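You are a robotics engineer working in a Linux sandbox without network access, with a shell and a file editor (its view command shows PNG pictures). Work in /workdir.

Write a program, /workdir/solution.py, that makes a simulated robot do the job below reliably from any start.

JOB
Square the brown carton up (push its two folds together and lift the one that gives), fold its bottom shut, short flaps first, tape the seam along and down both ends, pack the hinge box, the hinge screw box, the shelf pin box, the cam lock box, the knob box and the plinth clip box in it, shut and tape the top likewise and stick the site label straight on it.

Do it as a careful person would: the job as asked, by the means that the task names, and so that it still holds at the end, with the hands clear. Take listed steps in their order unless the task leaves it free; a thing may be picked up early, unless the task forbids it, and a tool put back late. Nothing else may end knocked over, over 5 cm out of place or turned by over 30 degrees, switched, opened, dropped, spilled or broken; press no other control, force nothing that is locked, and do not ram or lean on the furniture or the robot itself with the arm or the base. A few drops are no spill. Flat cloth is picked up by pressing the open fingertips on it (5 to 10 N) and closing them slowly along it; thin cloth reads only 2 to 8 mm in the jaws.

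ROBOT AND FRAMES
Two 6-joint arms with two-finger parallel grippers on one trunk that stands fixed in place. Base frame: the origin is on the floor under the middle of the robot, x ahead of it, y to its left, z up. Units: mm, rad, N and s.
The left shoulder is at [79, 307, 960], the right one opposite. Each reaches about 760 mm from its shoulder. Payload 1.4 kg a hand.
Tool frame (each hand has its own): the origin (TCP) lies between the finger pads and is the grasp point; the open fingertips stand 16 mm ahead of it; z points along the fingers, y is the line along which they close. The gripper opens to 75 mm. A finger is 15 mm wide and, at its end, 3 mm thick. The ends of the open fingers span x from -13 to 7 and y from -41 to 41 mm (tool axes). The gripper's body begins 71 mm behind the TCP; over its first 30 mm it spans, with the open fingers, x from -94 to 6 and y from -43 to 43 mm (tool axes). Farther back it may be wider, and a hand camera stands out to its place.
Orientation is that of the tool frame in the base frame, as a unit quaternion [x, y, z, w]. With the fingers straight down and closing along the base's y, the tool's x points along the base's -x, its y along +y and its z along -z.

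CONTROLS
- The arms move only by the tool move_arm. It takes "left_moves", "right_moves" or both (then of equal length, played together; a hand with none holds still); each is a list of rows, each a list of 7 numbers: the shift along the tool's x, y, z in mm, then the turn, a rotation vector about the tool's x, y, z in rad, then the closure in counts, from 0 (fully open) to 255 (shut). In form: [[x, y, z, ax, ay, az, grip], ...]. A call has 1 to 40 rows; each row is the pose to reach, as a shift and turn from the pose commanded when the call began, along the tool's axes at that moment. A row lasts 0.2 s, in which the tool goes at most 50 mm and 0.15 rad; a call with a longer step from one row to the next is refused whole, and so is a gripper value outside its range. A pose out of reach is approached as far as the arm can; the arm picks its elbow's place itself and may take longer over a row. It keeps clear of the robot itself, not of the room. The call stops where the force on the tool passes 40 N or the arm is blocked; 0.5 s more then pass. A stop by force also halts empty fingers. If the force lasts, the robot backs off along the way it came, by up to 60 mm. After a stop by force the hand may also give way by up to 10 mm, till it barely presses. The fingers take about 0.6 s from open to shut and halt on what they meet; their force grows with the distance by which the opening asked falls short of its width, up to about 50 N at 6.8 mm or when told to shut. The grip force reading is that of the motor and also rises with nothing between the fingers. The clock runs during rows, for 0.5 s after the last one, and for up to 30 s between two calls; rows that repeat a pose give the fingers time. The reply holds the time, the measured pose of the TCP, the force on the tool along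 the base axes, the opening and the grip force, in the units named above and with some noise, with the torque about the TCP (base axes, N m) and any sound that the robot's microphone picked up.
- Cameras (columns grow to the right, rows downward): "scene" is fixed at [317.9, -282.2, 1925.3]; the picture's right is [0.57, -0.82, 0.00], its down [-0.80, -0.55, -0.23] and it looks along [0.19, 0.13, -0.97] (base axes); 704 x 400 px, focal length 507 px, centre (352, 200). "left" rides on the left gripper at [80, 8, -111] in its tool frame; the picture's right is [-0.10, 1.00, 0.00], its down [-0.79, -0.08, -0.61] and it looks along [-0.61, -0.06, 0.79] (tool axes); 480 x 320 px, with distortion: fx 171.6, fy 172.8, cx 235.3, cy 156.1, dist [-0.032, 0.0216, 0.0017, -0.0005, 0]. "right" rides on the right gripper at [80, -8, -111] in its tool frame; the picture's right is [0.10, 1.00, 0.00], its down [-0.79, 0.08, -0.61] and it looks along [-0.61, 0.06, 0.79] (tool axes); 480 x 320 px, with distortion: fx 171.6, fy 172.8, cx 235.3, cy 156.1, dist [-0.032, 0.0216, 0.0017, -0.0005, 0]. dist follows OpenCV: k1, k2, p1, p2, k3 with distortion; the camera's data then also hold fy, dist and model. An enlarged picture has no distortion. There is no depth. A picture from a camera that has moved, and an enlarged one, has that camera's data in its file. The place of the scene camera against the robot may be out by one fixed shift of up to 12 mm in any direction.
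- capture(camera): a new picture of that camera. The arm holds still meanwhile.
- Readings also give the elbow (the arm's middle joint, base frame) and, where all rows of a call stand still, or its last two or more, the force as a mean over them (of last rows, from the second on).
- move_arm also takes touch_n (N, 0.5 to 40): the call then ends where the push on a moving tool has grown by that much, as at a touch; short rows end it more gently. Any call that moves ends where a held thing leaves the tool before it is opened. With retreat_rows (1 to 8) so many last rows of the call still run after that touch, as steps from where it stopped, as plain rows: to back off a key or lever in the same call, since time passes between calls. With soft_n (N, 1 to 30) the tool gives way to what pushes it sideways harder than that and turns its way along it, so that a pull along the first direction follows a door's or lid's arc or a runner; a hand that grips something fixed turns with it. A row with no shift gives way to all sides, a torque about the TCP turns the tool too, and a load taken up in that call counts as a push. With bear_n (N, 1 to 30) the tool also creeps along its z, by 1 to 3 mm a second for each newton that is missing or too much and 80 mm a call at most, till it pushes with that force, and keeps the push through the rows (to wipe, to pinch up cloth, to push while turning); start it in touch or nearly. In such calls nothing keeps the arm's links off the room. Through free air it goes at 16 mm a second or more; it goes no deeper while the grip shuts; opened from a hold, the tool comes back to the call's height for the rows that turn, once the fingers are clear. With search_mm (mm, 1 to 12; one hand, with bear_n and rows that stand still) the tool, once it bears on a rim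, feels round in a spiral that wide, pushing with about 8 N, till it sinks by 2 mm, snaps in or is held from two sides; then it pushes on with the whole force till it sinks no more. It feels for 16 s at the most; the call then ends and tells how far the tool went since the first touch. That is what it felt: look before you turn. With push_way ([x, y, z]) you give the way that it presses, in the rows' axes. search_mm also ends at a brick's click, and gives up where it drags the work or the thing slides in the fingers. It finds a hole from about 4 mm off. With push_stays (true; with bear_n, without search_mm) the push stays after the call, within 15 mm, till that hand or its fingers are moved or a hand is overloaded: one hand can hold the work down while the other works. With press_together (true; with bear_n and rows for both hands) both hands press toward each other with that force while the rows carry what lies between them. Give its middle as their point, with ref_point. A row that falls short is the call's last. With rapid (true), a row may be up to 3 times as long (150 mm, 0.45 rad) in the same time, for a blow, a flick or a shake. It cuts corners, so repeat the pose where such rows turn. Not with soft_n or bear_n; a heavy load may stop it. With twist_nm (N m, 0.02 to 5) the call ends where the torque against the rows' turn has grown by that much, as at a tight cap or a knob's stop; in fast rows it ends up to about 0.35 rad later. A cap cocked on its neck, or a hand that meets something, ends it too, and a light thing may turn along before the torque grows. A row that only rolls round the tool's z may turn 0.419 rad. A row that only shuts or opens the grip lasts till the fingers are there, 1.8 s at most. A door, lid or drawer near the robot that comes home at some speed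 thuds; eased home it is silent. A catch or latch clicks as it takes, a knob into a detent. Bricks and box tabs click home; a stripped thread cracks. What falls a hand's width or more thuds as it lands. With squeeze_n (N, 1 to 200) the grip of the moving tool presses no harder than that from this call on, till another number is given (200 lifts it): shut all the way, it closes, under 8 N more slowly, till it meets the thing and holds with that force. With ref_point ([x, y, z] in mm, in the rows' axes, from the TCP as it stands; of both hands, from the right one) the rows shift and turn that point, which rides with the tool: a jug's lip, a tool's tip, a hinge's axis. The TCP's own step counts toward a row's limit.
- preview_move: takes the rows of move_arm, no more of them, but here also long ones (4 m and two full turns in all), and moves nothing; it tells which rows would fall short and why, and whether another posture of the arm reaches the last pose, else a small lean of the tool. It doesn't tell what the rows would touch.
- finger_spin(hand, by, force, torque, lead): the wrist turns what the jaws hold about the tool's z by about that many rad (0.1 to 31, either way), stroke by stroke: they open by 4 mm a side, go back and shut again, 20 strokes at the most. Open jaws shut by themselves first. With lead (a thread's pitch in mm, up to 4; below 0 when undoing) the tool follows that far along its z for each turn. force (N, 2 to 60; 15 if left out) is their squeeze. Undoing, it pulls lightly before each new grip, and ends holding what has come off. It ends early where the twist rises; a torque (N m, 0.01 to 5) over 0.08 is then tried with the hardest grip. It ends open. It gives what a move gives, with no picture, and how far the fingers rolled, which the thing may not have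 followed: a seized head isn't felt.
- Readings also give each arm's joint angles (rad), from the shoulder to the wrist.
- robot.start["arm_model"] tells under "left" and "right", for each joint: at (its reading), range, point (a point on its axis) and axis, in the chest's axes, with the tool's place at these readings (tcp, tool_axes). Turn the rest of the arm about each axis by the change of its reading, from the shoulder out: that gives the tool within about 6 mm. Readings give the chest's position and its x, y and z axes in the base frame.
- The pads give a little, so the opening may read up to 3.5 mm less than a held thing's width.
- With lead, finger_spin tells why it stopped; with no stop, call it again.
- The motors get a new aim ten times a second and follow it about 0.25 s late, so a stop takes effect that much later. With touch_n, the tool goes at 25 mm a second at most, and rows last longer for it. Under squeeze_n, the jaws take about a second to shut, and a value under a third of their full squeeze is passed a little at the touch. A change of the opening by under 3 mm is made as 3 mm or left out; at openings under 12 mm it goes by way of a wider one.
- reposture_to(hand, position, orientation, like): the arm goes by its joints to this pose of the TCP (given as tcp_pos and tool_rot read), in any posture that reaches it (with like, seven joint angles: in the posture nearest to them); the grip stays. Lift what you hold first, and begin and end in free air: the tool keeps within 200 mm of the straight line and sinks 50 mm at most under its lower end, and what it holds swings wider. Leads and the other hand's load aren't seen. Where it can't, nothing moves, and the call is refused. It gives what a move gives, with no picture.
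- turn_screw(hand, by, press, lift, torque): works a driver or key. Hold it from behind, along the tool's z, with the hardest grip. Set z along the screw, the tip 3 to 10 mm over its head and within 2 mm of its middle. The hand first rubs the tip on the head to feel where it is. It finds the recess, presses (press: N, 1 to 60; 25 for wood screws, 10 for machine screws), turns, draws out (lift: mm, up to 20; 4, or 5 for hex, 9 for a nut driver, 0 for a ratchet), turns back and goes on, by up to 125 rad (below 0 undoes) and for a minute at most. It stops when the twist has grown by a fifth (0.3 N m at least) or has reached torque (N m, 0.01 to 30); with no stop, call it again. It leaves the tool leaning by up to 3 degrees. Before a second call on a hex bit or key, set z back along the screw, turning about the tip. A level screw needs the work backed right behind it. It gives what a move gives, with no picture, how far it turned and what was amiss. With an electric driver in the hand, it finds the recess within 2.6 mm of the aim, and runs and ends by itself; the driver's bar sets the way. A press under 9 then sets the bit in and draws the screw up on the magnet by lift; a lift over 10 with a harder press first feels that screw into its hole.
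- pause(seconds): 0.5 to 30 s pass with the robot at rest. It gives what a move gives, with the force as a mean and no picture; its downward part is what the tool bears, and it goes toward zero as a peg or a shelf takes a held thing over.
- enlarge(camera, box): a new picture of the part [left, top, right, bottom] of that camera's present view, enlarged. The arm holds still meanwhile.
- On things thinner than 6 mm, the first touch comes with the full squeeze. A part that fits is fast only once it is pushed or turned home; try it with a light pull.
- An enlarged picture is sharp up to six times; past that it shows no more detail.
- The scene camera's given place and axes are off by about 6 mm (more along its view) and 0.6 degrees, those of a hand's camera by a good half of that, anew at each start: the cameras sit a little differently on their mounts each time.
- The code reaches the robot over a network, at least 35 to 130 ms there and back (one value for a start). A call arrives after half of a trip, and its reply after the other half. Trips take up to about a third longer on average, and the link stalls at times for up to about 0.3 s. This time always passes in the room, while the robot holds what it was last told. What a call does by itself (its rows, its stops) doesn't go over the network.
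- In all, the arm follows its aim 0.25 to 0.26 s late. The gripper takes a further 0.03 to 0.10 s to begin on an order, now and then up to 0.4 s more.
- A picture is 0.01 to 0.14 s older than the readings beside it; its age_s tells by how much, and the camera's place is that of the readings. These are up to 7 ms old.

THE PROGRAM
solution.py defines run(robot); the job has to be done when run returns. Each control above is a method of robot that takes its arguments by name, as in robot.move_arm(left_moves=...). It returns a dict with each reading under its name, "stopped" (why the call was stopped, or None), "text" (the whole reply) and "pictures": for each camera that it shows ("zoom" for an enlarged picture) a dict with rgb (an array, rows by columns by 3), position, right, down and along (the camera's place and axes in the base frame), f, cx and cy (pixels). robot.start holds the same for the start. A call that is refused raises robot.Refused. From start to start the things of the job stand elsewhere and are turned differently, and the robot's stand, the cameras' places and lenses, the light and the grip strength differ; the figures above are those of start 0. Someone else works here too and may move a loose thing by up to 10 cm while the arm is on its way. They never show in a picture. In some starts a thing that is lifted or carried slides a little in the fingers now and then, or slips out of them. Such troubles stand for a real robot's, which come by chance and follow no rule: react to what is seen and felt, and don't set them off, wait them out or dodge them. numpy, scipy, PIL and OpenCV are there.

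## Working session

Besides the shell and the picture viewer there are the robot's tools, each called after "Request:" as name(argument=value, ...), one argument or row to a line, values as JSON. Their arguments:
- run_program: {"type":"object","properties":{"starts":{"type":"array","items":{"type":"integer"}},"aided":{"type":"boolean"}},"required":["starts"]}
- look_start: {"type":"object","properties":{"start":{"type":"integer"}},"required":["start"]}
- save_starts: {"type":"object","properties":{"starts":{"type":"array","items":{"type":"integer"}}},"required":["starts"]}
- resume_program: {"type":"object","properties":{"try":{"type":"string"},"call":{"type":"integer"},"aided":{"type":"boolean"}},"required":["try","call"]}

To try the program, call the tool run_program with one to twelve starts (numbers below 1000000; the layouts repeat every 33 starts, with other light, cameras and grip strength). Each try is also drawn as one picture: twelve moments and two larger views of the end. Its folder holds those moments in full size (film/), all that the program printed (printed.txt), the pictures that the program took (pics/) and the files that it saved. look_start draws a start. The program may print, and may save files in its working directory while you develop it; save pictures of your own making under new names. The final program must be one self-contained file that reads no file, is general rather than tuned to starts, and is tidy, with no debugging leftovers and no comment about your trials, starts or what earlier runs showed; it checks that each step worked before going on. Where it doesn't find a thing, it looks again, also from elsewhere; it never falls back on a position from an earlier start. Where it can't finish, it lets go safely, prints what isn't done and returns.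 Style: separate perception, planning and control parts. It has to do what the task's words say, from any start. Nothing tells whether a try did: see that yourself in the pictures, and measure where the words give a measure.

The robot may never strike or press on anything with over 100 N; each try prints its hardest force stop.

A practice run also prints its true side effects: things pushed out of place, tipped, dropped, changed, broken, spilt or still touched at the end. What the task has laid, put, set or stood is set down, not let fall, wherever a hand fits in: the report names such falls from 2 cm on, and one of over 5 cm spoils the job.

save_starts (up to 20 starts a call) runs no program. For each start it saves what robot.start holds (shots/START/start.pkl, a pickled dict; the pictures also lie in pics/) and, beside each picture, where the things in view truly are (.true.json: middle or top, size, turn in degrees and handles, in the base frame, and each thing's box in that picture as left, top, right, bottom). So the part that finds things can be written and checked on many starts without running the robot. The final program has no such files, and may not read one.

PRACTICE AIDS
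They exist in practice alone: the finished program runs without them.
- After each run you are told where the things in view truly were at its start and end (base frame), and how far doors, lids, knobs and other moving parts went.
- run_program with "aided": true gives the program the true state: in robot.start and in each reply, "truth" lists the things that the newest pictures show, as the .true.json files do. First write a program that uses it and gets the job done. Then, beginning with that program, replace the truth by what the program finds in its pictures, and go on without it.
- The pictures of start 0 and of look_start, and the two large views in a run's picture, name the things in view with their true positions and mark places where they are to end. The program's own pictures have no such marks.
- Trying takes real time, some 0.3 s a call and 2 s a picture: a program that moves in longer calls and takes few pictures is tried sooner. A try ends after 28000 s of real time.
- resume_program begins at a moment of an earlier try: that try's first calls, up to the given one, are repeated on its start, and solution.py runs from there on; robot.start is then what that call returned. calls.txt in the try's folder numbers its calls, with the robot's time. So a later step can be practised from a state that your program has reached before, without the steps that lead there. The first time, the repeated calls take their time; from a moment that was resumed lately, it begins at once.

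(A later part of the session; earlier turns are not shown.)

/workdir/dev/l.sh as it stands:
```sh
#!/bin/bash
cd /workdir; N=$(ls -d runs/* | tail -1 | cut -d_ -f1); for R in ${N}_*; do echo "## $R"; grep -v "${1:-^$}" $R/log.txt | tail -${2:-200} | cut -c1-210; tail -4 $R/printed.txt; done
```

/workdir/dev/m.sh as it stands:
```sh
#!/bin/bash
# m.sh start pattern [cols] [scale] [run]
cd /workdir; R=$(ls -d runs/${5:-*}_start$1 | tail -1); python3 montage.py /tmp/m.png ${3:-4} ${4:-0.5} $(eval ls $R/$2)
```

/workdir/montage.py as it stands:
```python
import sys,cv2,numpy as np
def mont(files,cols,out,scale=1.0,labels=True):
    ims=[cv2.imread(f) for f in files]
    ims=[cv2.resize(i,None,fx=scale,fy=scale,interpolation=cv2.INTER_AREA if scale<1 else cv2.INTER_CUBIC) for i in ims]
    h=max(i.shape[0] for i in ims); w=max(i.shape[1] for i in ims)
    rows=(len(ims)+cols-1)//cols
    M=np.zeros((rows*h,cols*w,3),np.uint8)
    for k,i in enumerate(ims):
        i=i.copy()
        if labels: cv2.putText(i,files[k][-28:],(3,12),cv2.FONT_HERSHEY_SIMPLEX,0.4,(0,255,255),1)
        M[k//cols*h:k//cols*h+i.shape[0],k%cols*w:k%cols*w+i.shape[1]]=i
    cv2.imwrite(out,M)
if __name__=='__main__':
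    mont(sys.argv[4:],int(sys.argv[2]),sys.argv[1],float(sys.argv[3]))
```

```bash
cd /workdir && dev/l.sh 'heard: rip$\|roller (-\|^plan.* \(1.00\|0.[89]\)' 120; rm /tmp/m.png; dev/m.sh 7 'peek_*.jpg' 4 0.5
```

```text
## runs/065_start7
[275]  saw hinge box by srl [0.53, 1.0, 1.0, 1.0] at 400,324/26 moved -1,-1/-0.8
[278] lifted | l tip 399,325,815 lag -2,1,-9 push 0,0,4 g51.5
[284]  saw hinge box by srl [0.51, 0.94, 0.94, 0.94] at 391,1/-1 moved 1,1/-0.7
[289]  saw hinge box by srl [0.43, 0.97, 0.97, 0.97] at 391,2/0 moved 0,1/1.0
[292] lifted | r tip 388,-2,817 lag -5,-5,-11 push -1,0,3 g51.5
[295]  saw carton by sl [0.2, 0.92, 0.91, 0.91] at 437,-261/23 moved 1,1/-0.4 spread 92 flaps 1,0,-1,1
[297] down | r tip 436,-339,761 lag -5,1,0 push 1,-1,-2 g51.5
   off [-1.7  0.4 -0.8]
   missing False slot 438,-340,748 -67 ([434.0, -343.0, 765.0], -156.0, 0)
    truth: carton 514,-229,792 yaw -67.0 tilt 90, bbf 90, bw 92, rbf 90, rw 88
[305]  saw hinge screw box by srl [0.51, 0.96, 0.96, 0.95] at 340,162/76 moved 0,1/-0.1
[308] lifted | r tip 338,159,814 lag -4,-6,-13 push 0,-1,2 g45.2
[312]  saw carton by sl [0.21, 0.97, 0.97, 0.97] at 436,-262/23 moved -1,0/0.0 spread 93 flaps 1,0,-1,1
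   !! 314 the right forearm leant on something, up to 6 N
[314] down | r tip 503,-317,772 lag 9,3,13 push 1,-2,-6 g45.2
   off [11.5 -2.3 13. ]
   !! 315 the right forearm leant on something, up to 8 N
   missing False slot 492,-321,748 -67 ([490.0, -322.0, 763.0], 24.0, 0)
    truth: carton 518,-228,792 yaw -68.0 tilt 90, bbf 90, bw 92, rbf 90, rw 88
[321]  saw shelf pin box by srl [0.58, 1.0, 1.0, 1.0] at 288,67/88 moved 1,1/0.6
[324] lifted | r tip 288,66,816 lag 0,-3,-5 push 0,0,1 g41.3
[329]  saw carton by srl [0.25, 0.93, 0.94, 0.91] at 440,-260/23 moved 4,2/-0.2 spread 92 flaps 1,0,0,0
[331] down | r tip 417,-267,755 lag -1,1,1 push 0,0,-1 g41.3
   off [ 1.   0.9 -0.6]
   missing False slot 416,-269,748 -67 ([416.0, -273.0, 758.0], 23.0, 0)
    truth: carton 518,-228,792 yaw -68.0 tilt 90, bw 92, lw 88, rw 88
[336]  saw cam lock box by sl [0.58, 1.0, 1.0, 1.0] at 520,322/127 moved -1,-1/0.1
[339] lifted | l tip 518,325,812 lag -3,2,-11 push 0,-1,3 g49.1
[344]  saw cam lock box by sl [0.53, 1.0, 1.0, 1.0] at 392,0/-0 moved 2,0/-0.2
[349]  saw cam lock box by srl [0.48, 1.0, 1.0, 1.0] at 392,0/-0 moved 0,0/0.0
[352] lifted | r tip 392,0,814 lag -1,-1,-9 push 0,0,2 g49.1
[356]  saw carton by srl [0.24, 0.93, 0.93, 0.92] at 440,-260/23 moved 0,0/0.1 spread 92 flaps 1,-1,0,1
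   !! 358 the right forearm leant on something, up to 4 N
[358] down | r tip 473,-248,771 lag 3,0,15 push 1,0,-8 g49.1
   off [ 4.6 -1.3 14.2]
   !! 359 the right forearm leant on something, up to 7 N
   missing False slot 468,-249,748 -67 ([467.0, -253.0, 763.0], -156.0, 3)
    truth: carton 519,-227,792 yaw -67.0 tilt 90, bw 92, lw 88, rw 88
[363]  saw knob box by sl [0.44, 1.0, 1.0, 1.0] at 290,283/32 moved -1,1/-0.5
[366] lifted | l tip 288,284,821 lag -3,1,-4 push 0,0,3 g45.2
[371]  saw knob box by sl [0.51, 1.0, 1.0, 1.0] at 389,-2/0 moved -1,-2/0.2
[376]  saw knob box by srl [0.48, 0.71, 0.71, 0.71] at 390,-2/0 moved 1,0/0.1
[379] lifted | r tip 389,-3,819 lag -2,-2,-7 push 0,0,1 g45.2
[383]  saw carton by srl [0.25, 0.91, 0.93, 0.93] at 442,-260/24 moved 2,0/0.9 spread 92 flaps 0,-1,0,1
[385] down | r tip 424,-285,794 lag -1,-1,-1 push 0,0,-1 g45.2
   off [ 0.2 -0.8 -1.6]
   missing False slot 423,-284,783 -66 ([419.0, -285.0, 798.0], 25.0, 12)
    truth: carton 519,-227,792 yaw -67.0 tilt 90, bbf 90, bw 92, lw 88, rw 88
[390]  saw plinth clip box by sl [0.54, 1.0, 1.0, 1.0] at 434,112/18 moved -1,-1/-0.7
[393] lifted | l tip 434,114,816 lag -3,3,-7 push 0,0,2 g43.3
[398]  saw plinth clip box by sl [0.51, 1.0, 1.0, 1.0] at 393,0/-0 moved 3,0/-0.4
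[403]  saw plinth clip box by srl [0.48, 0.98, 0.98, 0.98] at 394,-1/0 moved 1,0/0.5
[406] lifted | r tip 392,-1,818 lag -3,-1,-4 push 0,0,0 g43.3
[410]  saw carton by srl [0.24, 0.92, 0.93, 0.92] at 442,-260/24 moved 0,0/0.0 spread 92 flaps 1,-1,0,1
[412] down | r tip 474,-261,790 lag 0,0,1 push 0,0,-1 g43.3
   off [1.7 0.  0.7]
   missing False slot 472,-262,781 -66 ([472.0, -268.0, 797.0], -156.0, 3)
    truth: carton 519,-227,792 yaw -67.0 tilt 90, bw 92, lw 88, rw 88
== checkpoint pack call 415 t701
[420]  saw carton by srl [0.32, 0.9, 0.9, 0.9] at 442,-263/24 moved 0,-3/-0.5 spread 92 flaps -1,0,1,1
[424] right flap | l tip 394,-147,798 lag -5,12,-20 push 0,-1,2 g0.0 | r tip 454,-310,834 lag 16,-1,23 push 1,0,-10 g49.5
    truth: carton 522,-231,792 yaw -67.0 tilt 90, bw 92, lbf 90, lw 88, rbf 90, rtf 100, rw 88
[426] braced | l tip 394,-147,798 lag -4,12,-20 push 0,-1,2 g0.0 | r tip 476,-363,824 lag 0,6,37 push 1,0,-13 g55.0
    truth: carton 522,-231,792 yaw -67.0 tilt 90, bw 92, lbf 90, lw 88, rbf 90, rtf 101, rw 88
[429] left flap | l tip 422,-209,790 lag 20,-29,45 push 0,0,-5 g0.0 | r tip 476,-363,825 lag -4,12,37 push 1,-1,-13 g52.3
    truth: carton 522,-231,792 yaw -67.0 tilt 90, bbf 90, fbf 90, lbf 90, ltf 133, lw 88, rbf 90, rtf 101, rw 88
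[435]  saw carton by srl [0.36, 0.79, 0.77, 0.77] at 445,-264/22 moved 3,-1/-1.2 spread 92 flaps 51,63,0,1
    truth: carton 522,-231,792 yaw -67.0 tilt 90, lbf 90, ltf 74, lw 88, rbf 90, rtf 60, rw 88
[440]  saw carton by srl [0.39, 0.9, 0.88, 0.9] at 445,-263/23 moved 0,1/0.3 spread 93 flaps 51,63,-1,1
[441] straddle | r tip 387,-158,798 lag 8,-2,10 push 0,0,-5 g65.9
    truth: carton 522,-231,792 yaw -67.0 tilt 90, bbf 90, bw 92, fbf 90, lbf 90, ltf 136, lw 88
[443] squeezed | r tip 387,-164,799 lag 2,-4,0 push -1,1,0 g22.2
    truth: carton 521,-230,792 yaw -67.0 tilt 90, bbf 90, bw 92, fbf 90, lbf 90, ltf 156, lw 88
[448]  saw carton by srl [0.4, 0.87, 0.87, 0.87] at 444,-263/23 moved -1,1/0.2 spread 93 flaps 81,63,-1,1
    truth: carton 521,-230,792 yaw -67.0 tilt 90, bbf 90, bw 92, fbf 90, lbf 90, ltf 85, lw 88
[453]  saw carton by srl [0.37, 0.78, 0.78, 0.78] at 445,-263/23 moved 1,0/0.6 spread 93 flaps 80,59,-2,1
[457] held | l tip 487,-146,899 lag 36,-33,87 push 0,0,-9 g2.7 | r tip 462,-338,836 lag 9,-4,22 push 1,1,-9 g0.0
    truth: carton 521,-230,792 yaw -67.0 tilt 90, bbf 90, bw 92, ltf 85, rbf 90, rtf 100, rw 88
[459] far 45 | l tip 448,-165,881 lag 32,-40,97 push -1,1,-8 g2.7 | r tip 463,-338,836 lag 10,-3,22 push 1,1,-9 g0.0
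    truth: carton 522,-231,792 yaw -67.0 tilt 90, bw 91, ftf 45, ltf 88, lw 89, rbf 90, rtf 100, rw 89
[462] 80 | l tip 432,-172,847 lag 19,-30,95 push -1,1,-8 g2.7
    truth: carton 522,-231,792 yaw -67.0 tilt 90, fbf 90, ftf 82, lbf 90, ltf 89, lw 89, rtf 89, rw 89
[468]  saw carton by srl [0.37, 0.88, 0.89, 0.87] at 444,-263/23 moved -1,-1/-0.2 spread 92 flaps 73,81,-1,40
    truth: carton 522,-231,792 yaw -67.0 tilt 90, bw 91, ftf 40, lbf 90, ltf 87, lw 89, rtf 86, rw 89
== checkpoint fold call 469 t782
[474]  saw carton by srl [0.34, 0.89, 0.9, 0.89] at 444,-263/24 moved 0,0/0.3 spread 91 flaps 81,81,-1,40
[479] clasp | l tip 390,-200,858 lag 21,-21,79 push 0,1,-9 g3.1 | r tip 479,-298,871 lag 23,5,29 push -1,0,-10 g74.5
    truth: carton 522,-232,792 yaw -67.0 tilt 90, btf 73, bw 91, ftf 46, lbf 90, ltf 89, lw 89, rtf 89, rw 89
[482] flat | l tip 366,-146,856 lag 0,0,-8 push 0,2,1 g19.9 | r tip 474,-302,846 lag 33,8,47 push -1,-1,-18 g52.6
    truth: carton 522,-233,792 yaw -67.0 tilt 90, btf 90, bw 91, fbf 90, ftf 88, ltf 90, lw 89, rbf 90, rw 89
[486]  saw carton by srl [0.4, 0.92, 0.91, 0.92] at 443,-264/23 moved 0,-1/-0.8 spread 91 flaps 90,90,92,89
    truth: carton 522,-233,792 yaw -67.0 tilt 90, btf 90, bw 91, fbf 90, ftf 88, ltf 90, lw 89, rbf 90, rw 89
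[489] pressed | l tip 415,-195,839 lag 78,-109,166 push 0,0,-18 g44.9
    truth: carton 522,-233,792 yaw -67.0 tilt 90, bbf 90, btf 90, bw 91, fbf 90, ftf 90, lbf 90, ltf 90, lw 89
== checkpoint shut call 491 t813
[494]  saw tape gun by rl [0.52, 1.0, 1.0, 1.0] at 409,-550/37 moved 1,0/-0.1
[497] lifted | r tip 389,-591,822 lag -9,-3,-22 push 0,0,1 g21.8
[501]  saw carton by sl [0.36, 0.76, 0.77, 0.76] at 444,-263/23 moved 1,0/0.5 spread 91 flaps 90,90,92,88
   !! 505 heard: snap, rip
   roller (4, 12, 70) 0,-2,0 trim 1,8,0 push [-1.4  1.5 -5.3]
   roller (4, 12, 70) -1,-4,0 trim 0,0,0 push [ 0.1  0.5 -7. ]
   roller (30, 12, 63) -3,-3,-1 trim 1,2,0 push [ 0.7  0.2 -7.5]
   roller (58, 12, 54) -1,-2,0 trim 2,4,0 push [-0.3  0.8 -6.7]
   roller (82, 12, 46) -3,-2,0 trim 3,5,0 push [ 0.   0.7 -7. ]
   roller (100, 12, 42) -1,-2,0 trim 4,6,0 push [ 0.3  0.6 -7. ]
   roller (112, 12, 42) 0,1,0 trim 5,7,0 push [ 0.6  0.2 -7.2]
   roller (133, -12, 42) -1,-5,3 trim 0,0,0 push [-0.5 -4.6 -0.1]
   roller (133, -14, 42) 0,-1,3 trim 1,0,-1 push [ 1.  -5.8 -1.4]
   roller (133, -28, 42) 1,0,2 trim 0,0,-3 push [ 1.3 -6.1 -1.8]
   roller (133, -42, 41) 1,0,-1 trim 0,0,-4 push [-0.3 -5.1 -0.4]
   !! 527 heard: snap, rip
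   roller (133, -54, 40) -1,0,-1 trim -1,0,-3 push [ 0.1 -5.4 -0.4]
   !! 529 heard: snap
[535]  saw tape gun by r [0.52, 0.96, 0.96, 0.96] at 407,-552/39 moved -2,-2/1.5
[537]  saw carton by sl [0.39, 0.86, 0.86, 0.86] at 444,-263/23 moved 0,0/0.0 spread 91 flaps 85,88,84,84
    truth: carton 522,-233,792 yaw -67.0 tilt 90, bbf 90, btf 90, fbf 90, ftf 90, lbf 90, ltf 90, lw 89
== checkpoint tape call 538 t893
== checkpoint inspect call 545 t905
[ WARN:0@702.259] global loadsave.cpp:1063 imwrite_ Unsupported depth image for selected encoder is fallbacked to CV_8U.
```

View /tmp/m.png

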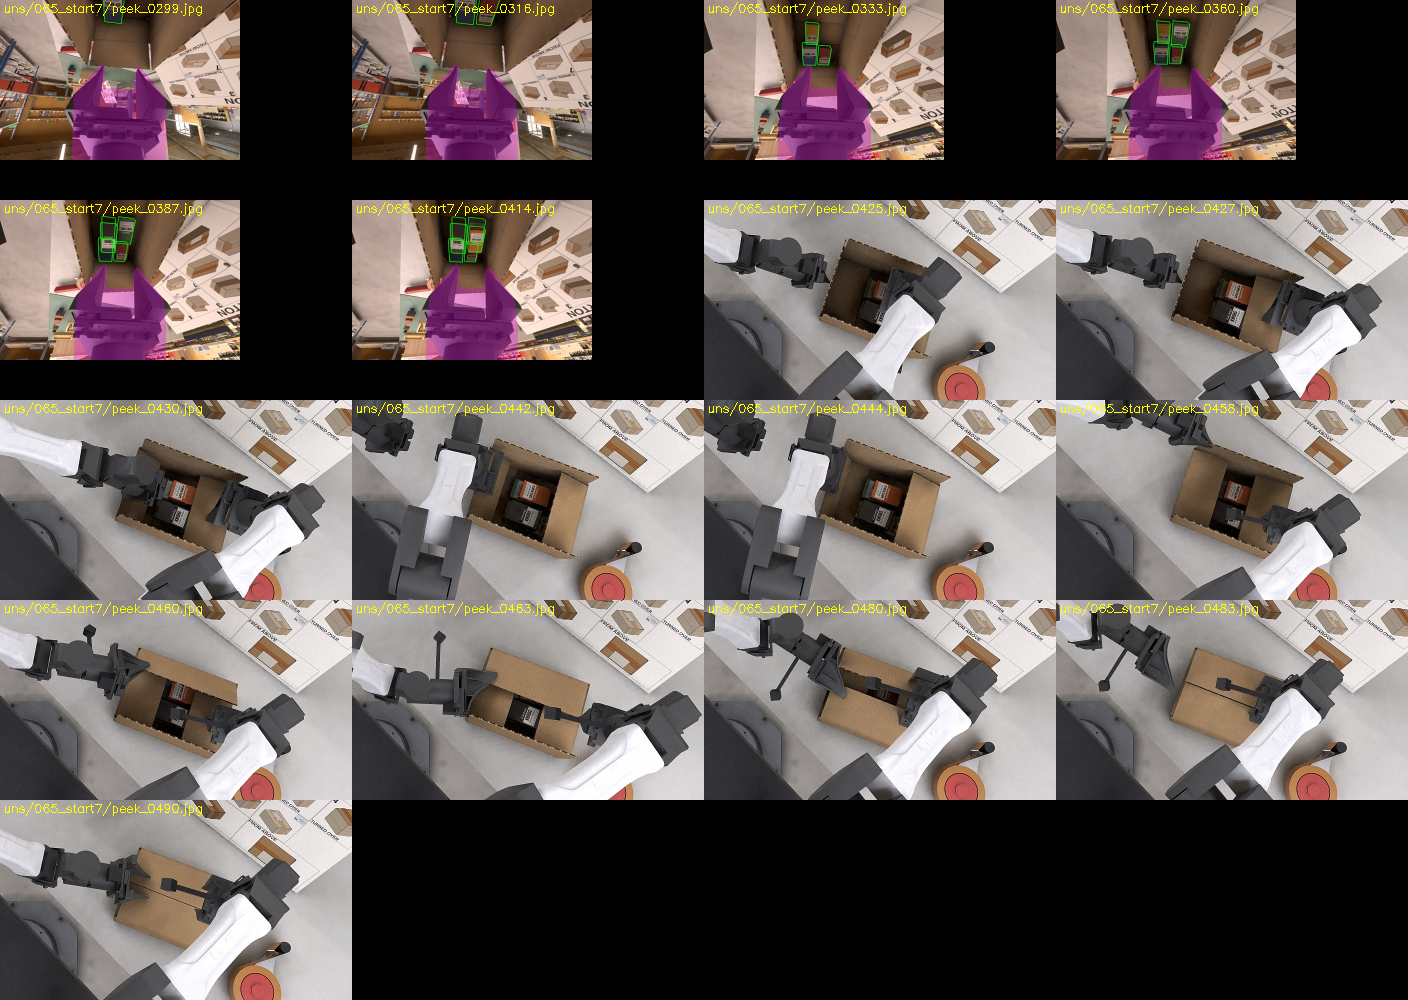

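```bash
cd /workdir && wc -l dev/*.py && ls runs | tail -10 && ls runs/065_start7
```

```text
   129 dev/a_geometry.py
   138 dev/b_arm.py
    10 dev/build.py
   157 dev/c_space.py
   218 dev/d_vision.py
   115 dev/devtools.py
    36 dev/dry.py
   340 dev/e_things.py
     9 dev/ed.py
    94 dev/f_calibration.py
   467 dev/g_moves.py
   215 dev/h_planner.py
   160 dev/m_rig.py
    29 dev/mklay.py
   159 dev/n_lookout.py
    41 dev/off.py
    13 dev/p1.py
    19 dev/p2.py
    10 dev/p3.py
   386 dev/p_skills.py
    15 dev/q1.py
    13 dev/q2.py
    18 dev/q3.py
    37 dev/s1.py
    18 dev/t.py
    20 dev/t2.py
    31 dev/t3.py
    18 dev/t4.py
    14 dev/t5.py
    37 dev/z_job.py
  2966 total
059_start3
059_start7
060_start0
060_start3
060_start7
061_start7
062_start7
063_start7
064_start7
065_start7
calls.txt
cp_fold.pkl
cp_inspect.pkl
cp_pack.pkl
cp_shut.pkl
cp_tape.pkl
film
film.png
log.txt
peek_0299.jpg
peek_0316.jpg
peek_0333.jpg
peek_0360.jpg
peek_0387.jpg
peek_0414.jpg
peek_0425.jpg
peek_0427.jpg
peek_0430.jpg
peek_0442.jpg
peek_0444.jpg
peek_0458.jpg
peek_0460.jpg
peek_0463.jpg
peek_0480.jpg
peek_0483.jpg
peek_0490.jpg
pics
printed.txt
saw_0275.jpg
saw_0275.pkl
saw_0284.jpg
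saw_0284.pkl
saw_0289.jpg
saw_0289.pkl
saw_0295.jpg
saw_0295.pkl
saw_0305.jpg
saw_0305.pkl
saw_0312.jpg
saw_0312.pkl
saw_0321.jpg
saw_0321.pkl
saw_0329.jpg
saw_0329.pkl
saw_0336.jpg
saw_0336.pkl
saw_0344.jpg
saw_0344.pkl
saw_0349.jpg
saw_0349.pkl
saw_0356.jpg
saw_0356.pkl
saw_0363.jpg
saw_0363.pkl
saw_0371.jpg
saw_0371.pkl
saw_0376.jpg
saw_0376.pkl
saw_0383.jpg
saw_0383.pkl
saw_0390.jpg
saw_0390.pkl
saw_0398.jpg
saw_0398.pkl
saw_0403.jpg
saw_0403.pkl
saw_0410.jpg
saw_0410.pkl
saw_0420.jpg
saw_0420.pkl
saw_0435.jpg
saw_0435.pkl
saw_0440.jpg
saw_0440.pkl
saw_0448.jpg
saw_0448.pkl
saw_0453.jpg
saw_0453.pkl
saw_0468.jpg
saw_0468.pkl
saw_0474.jpg
saw_0474.pkl
saw_0486.jpg
saw_0486.pkl
saw_0494.jpg
saw_0494.pkl
saw_0501.jpg
saw_0501.pkl
saw_0535.jpg
saw_0535.pkl
saw_0537.jpg
saw_0537.pkl
solution.py
tape_542.pkl
tape_543.pkl
tape_544.pkl
tape_544.png
```

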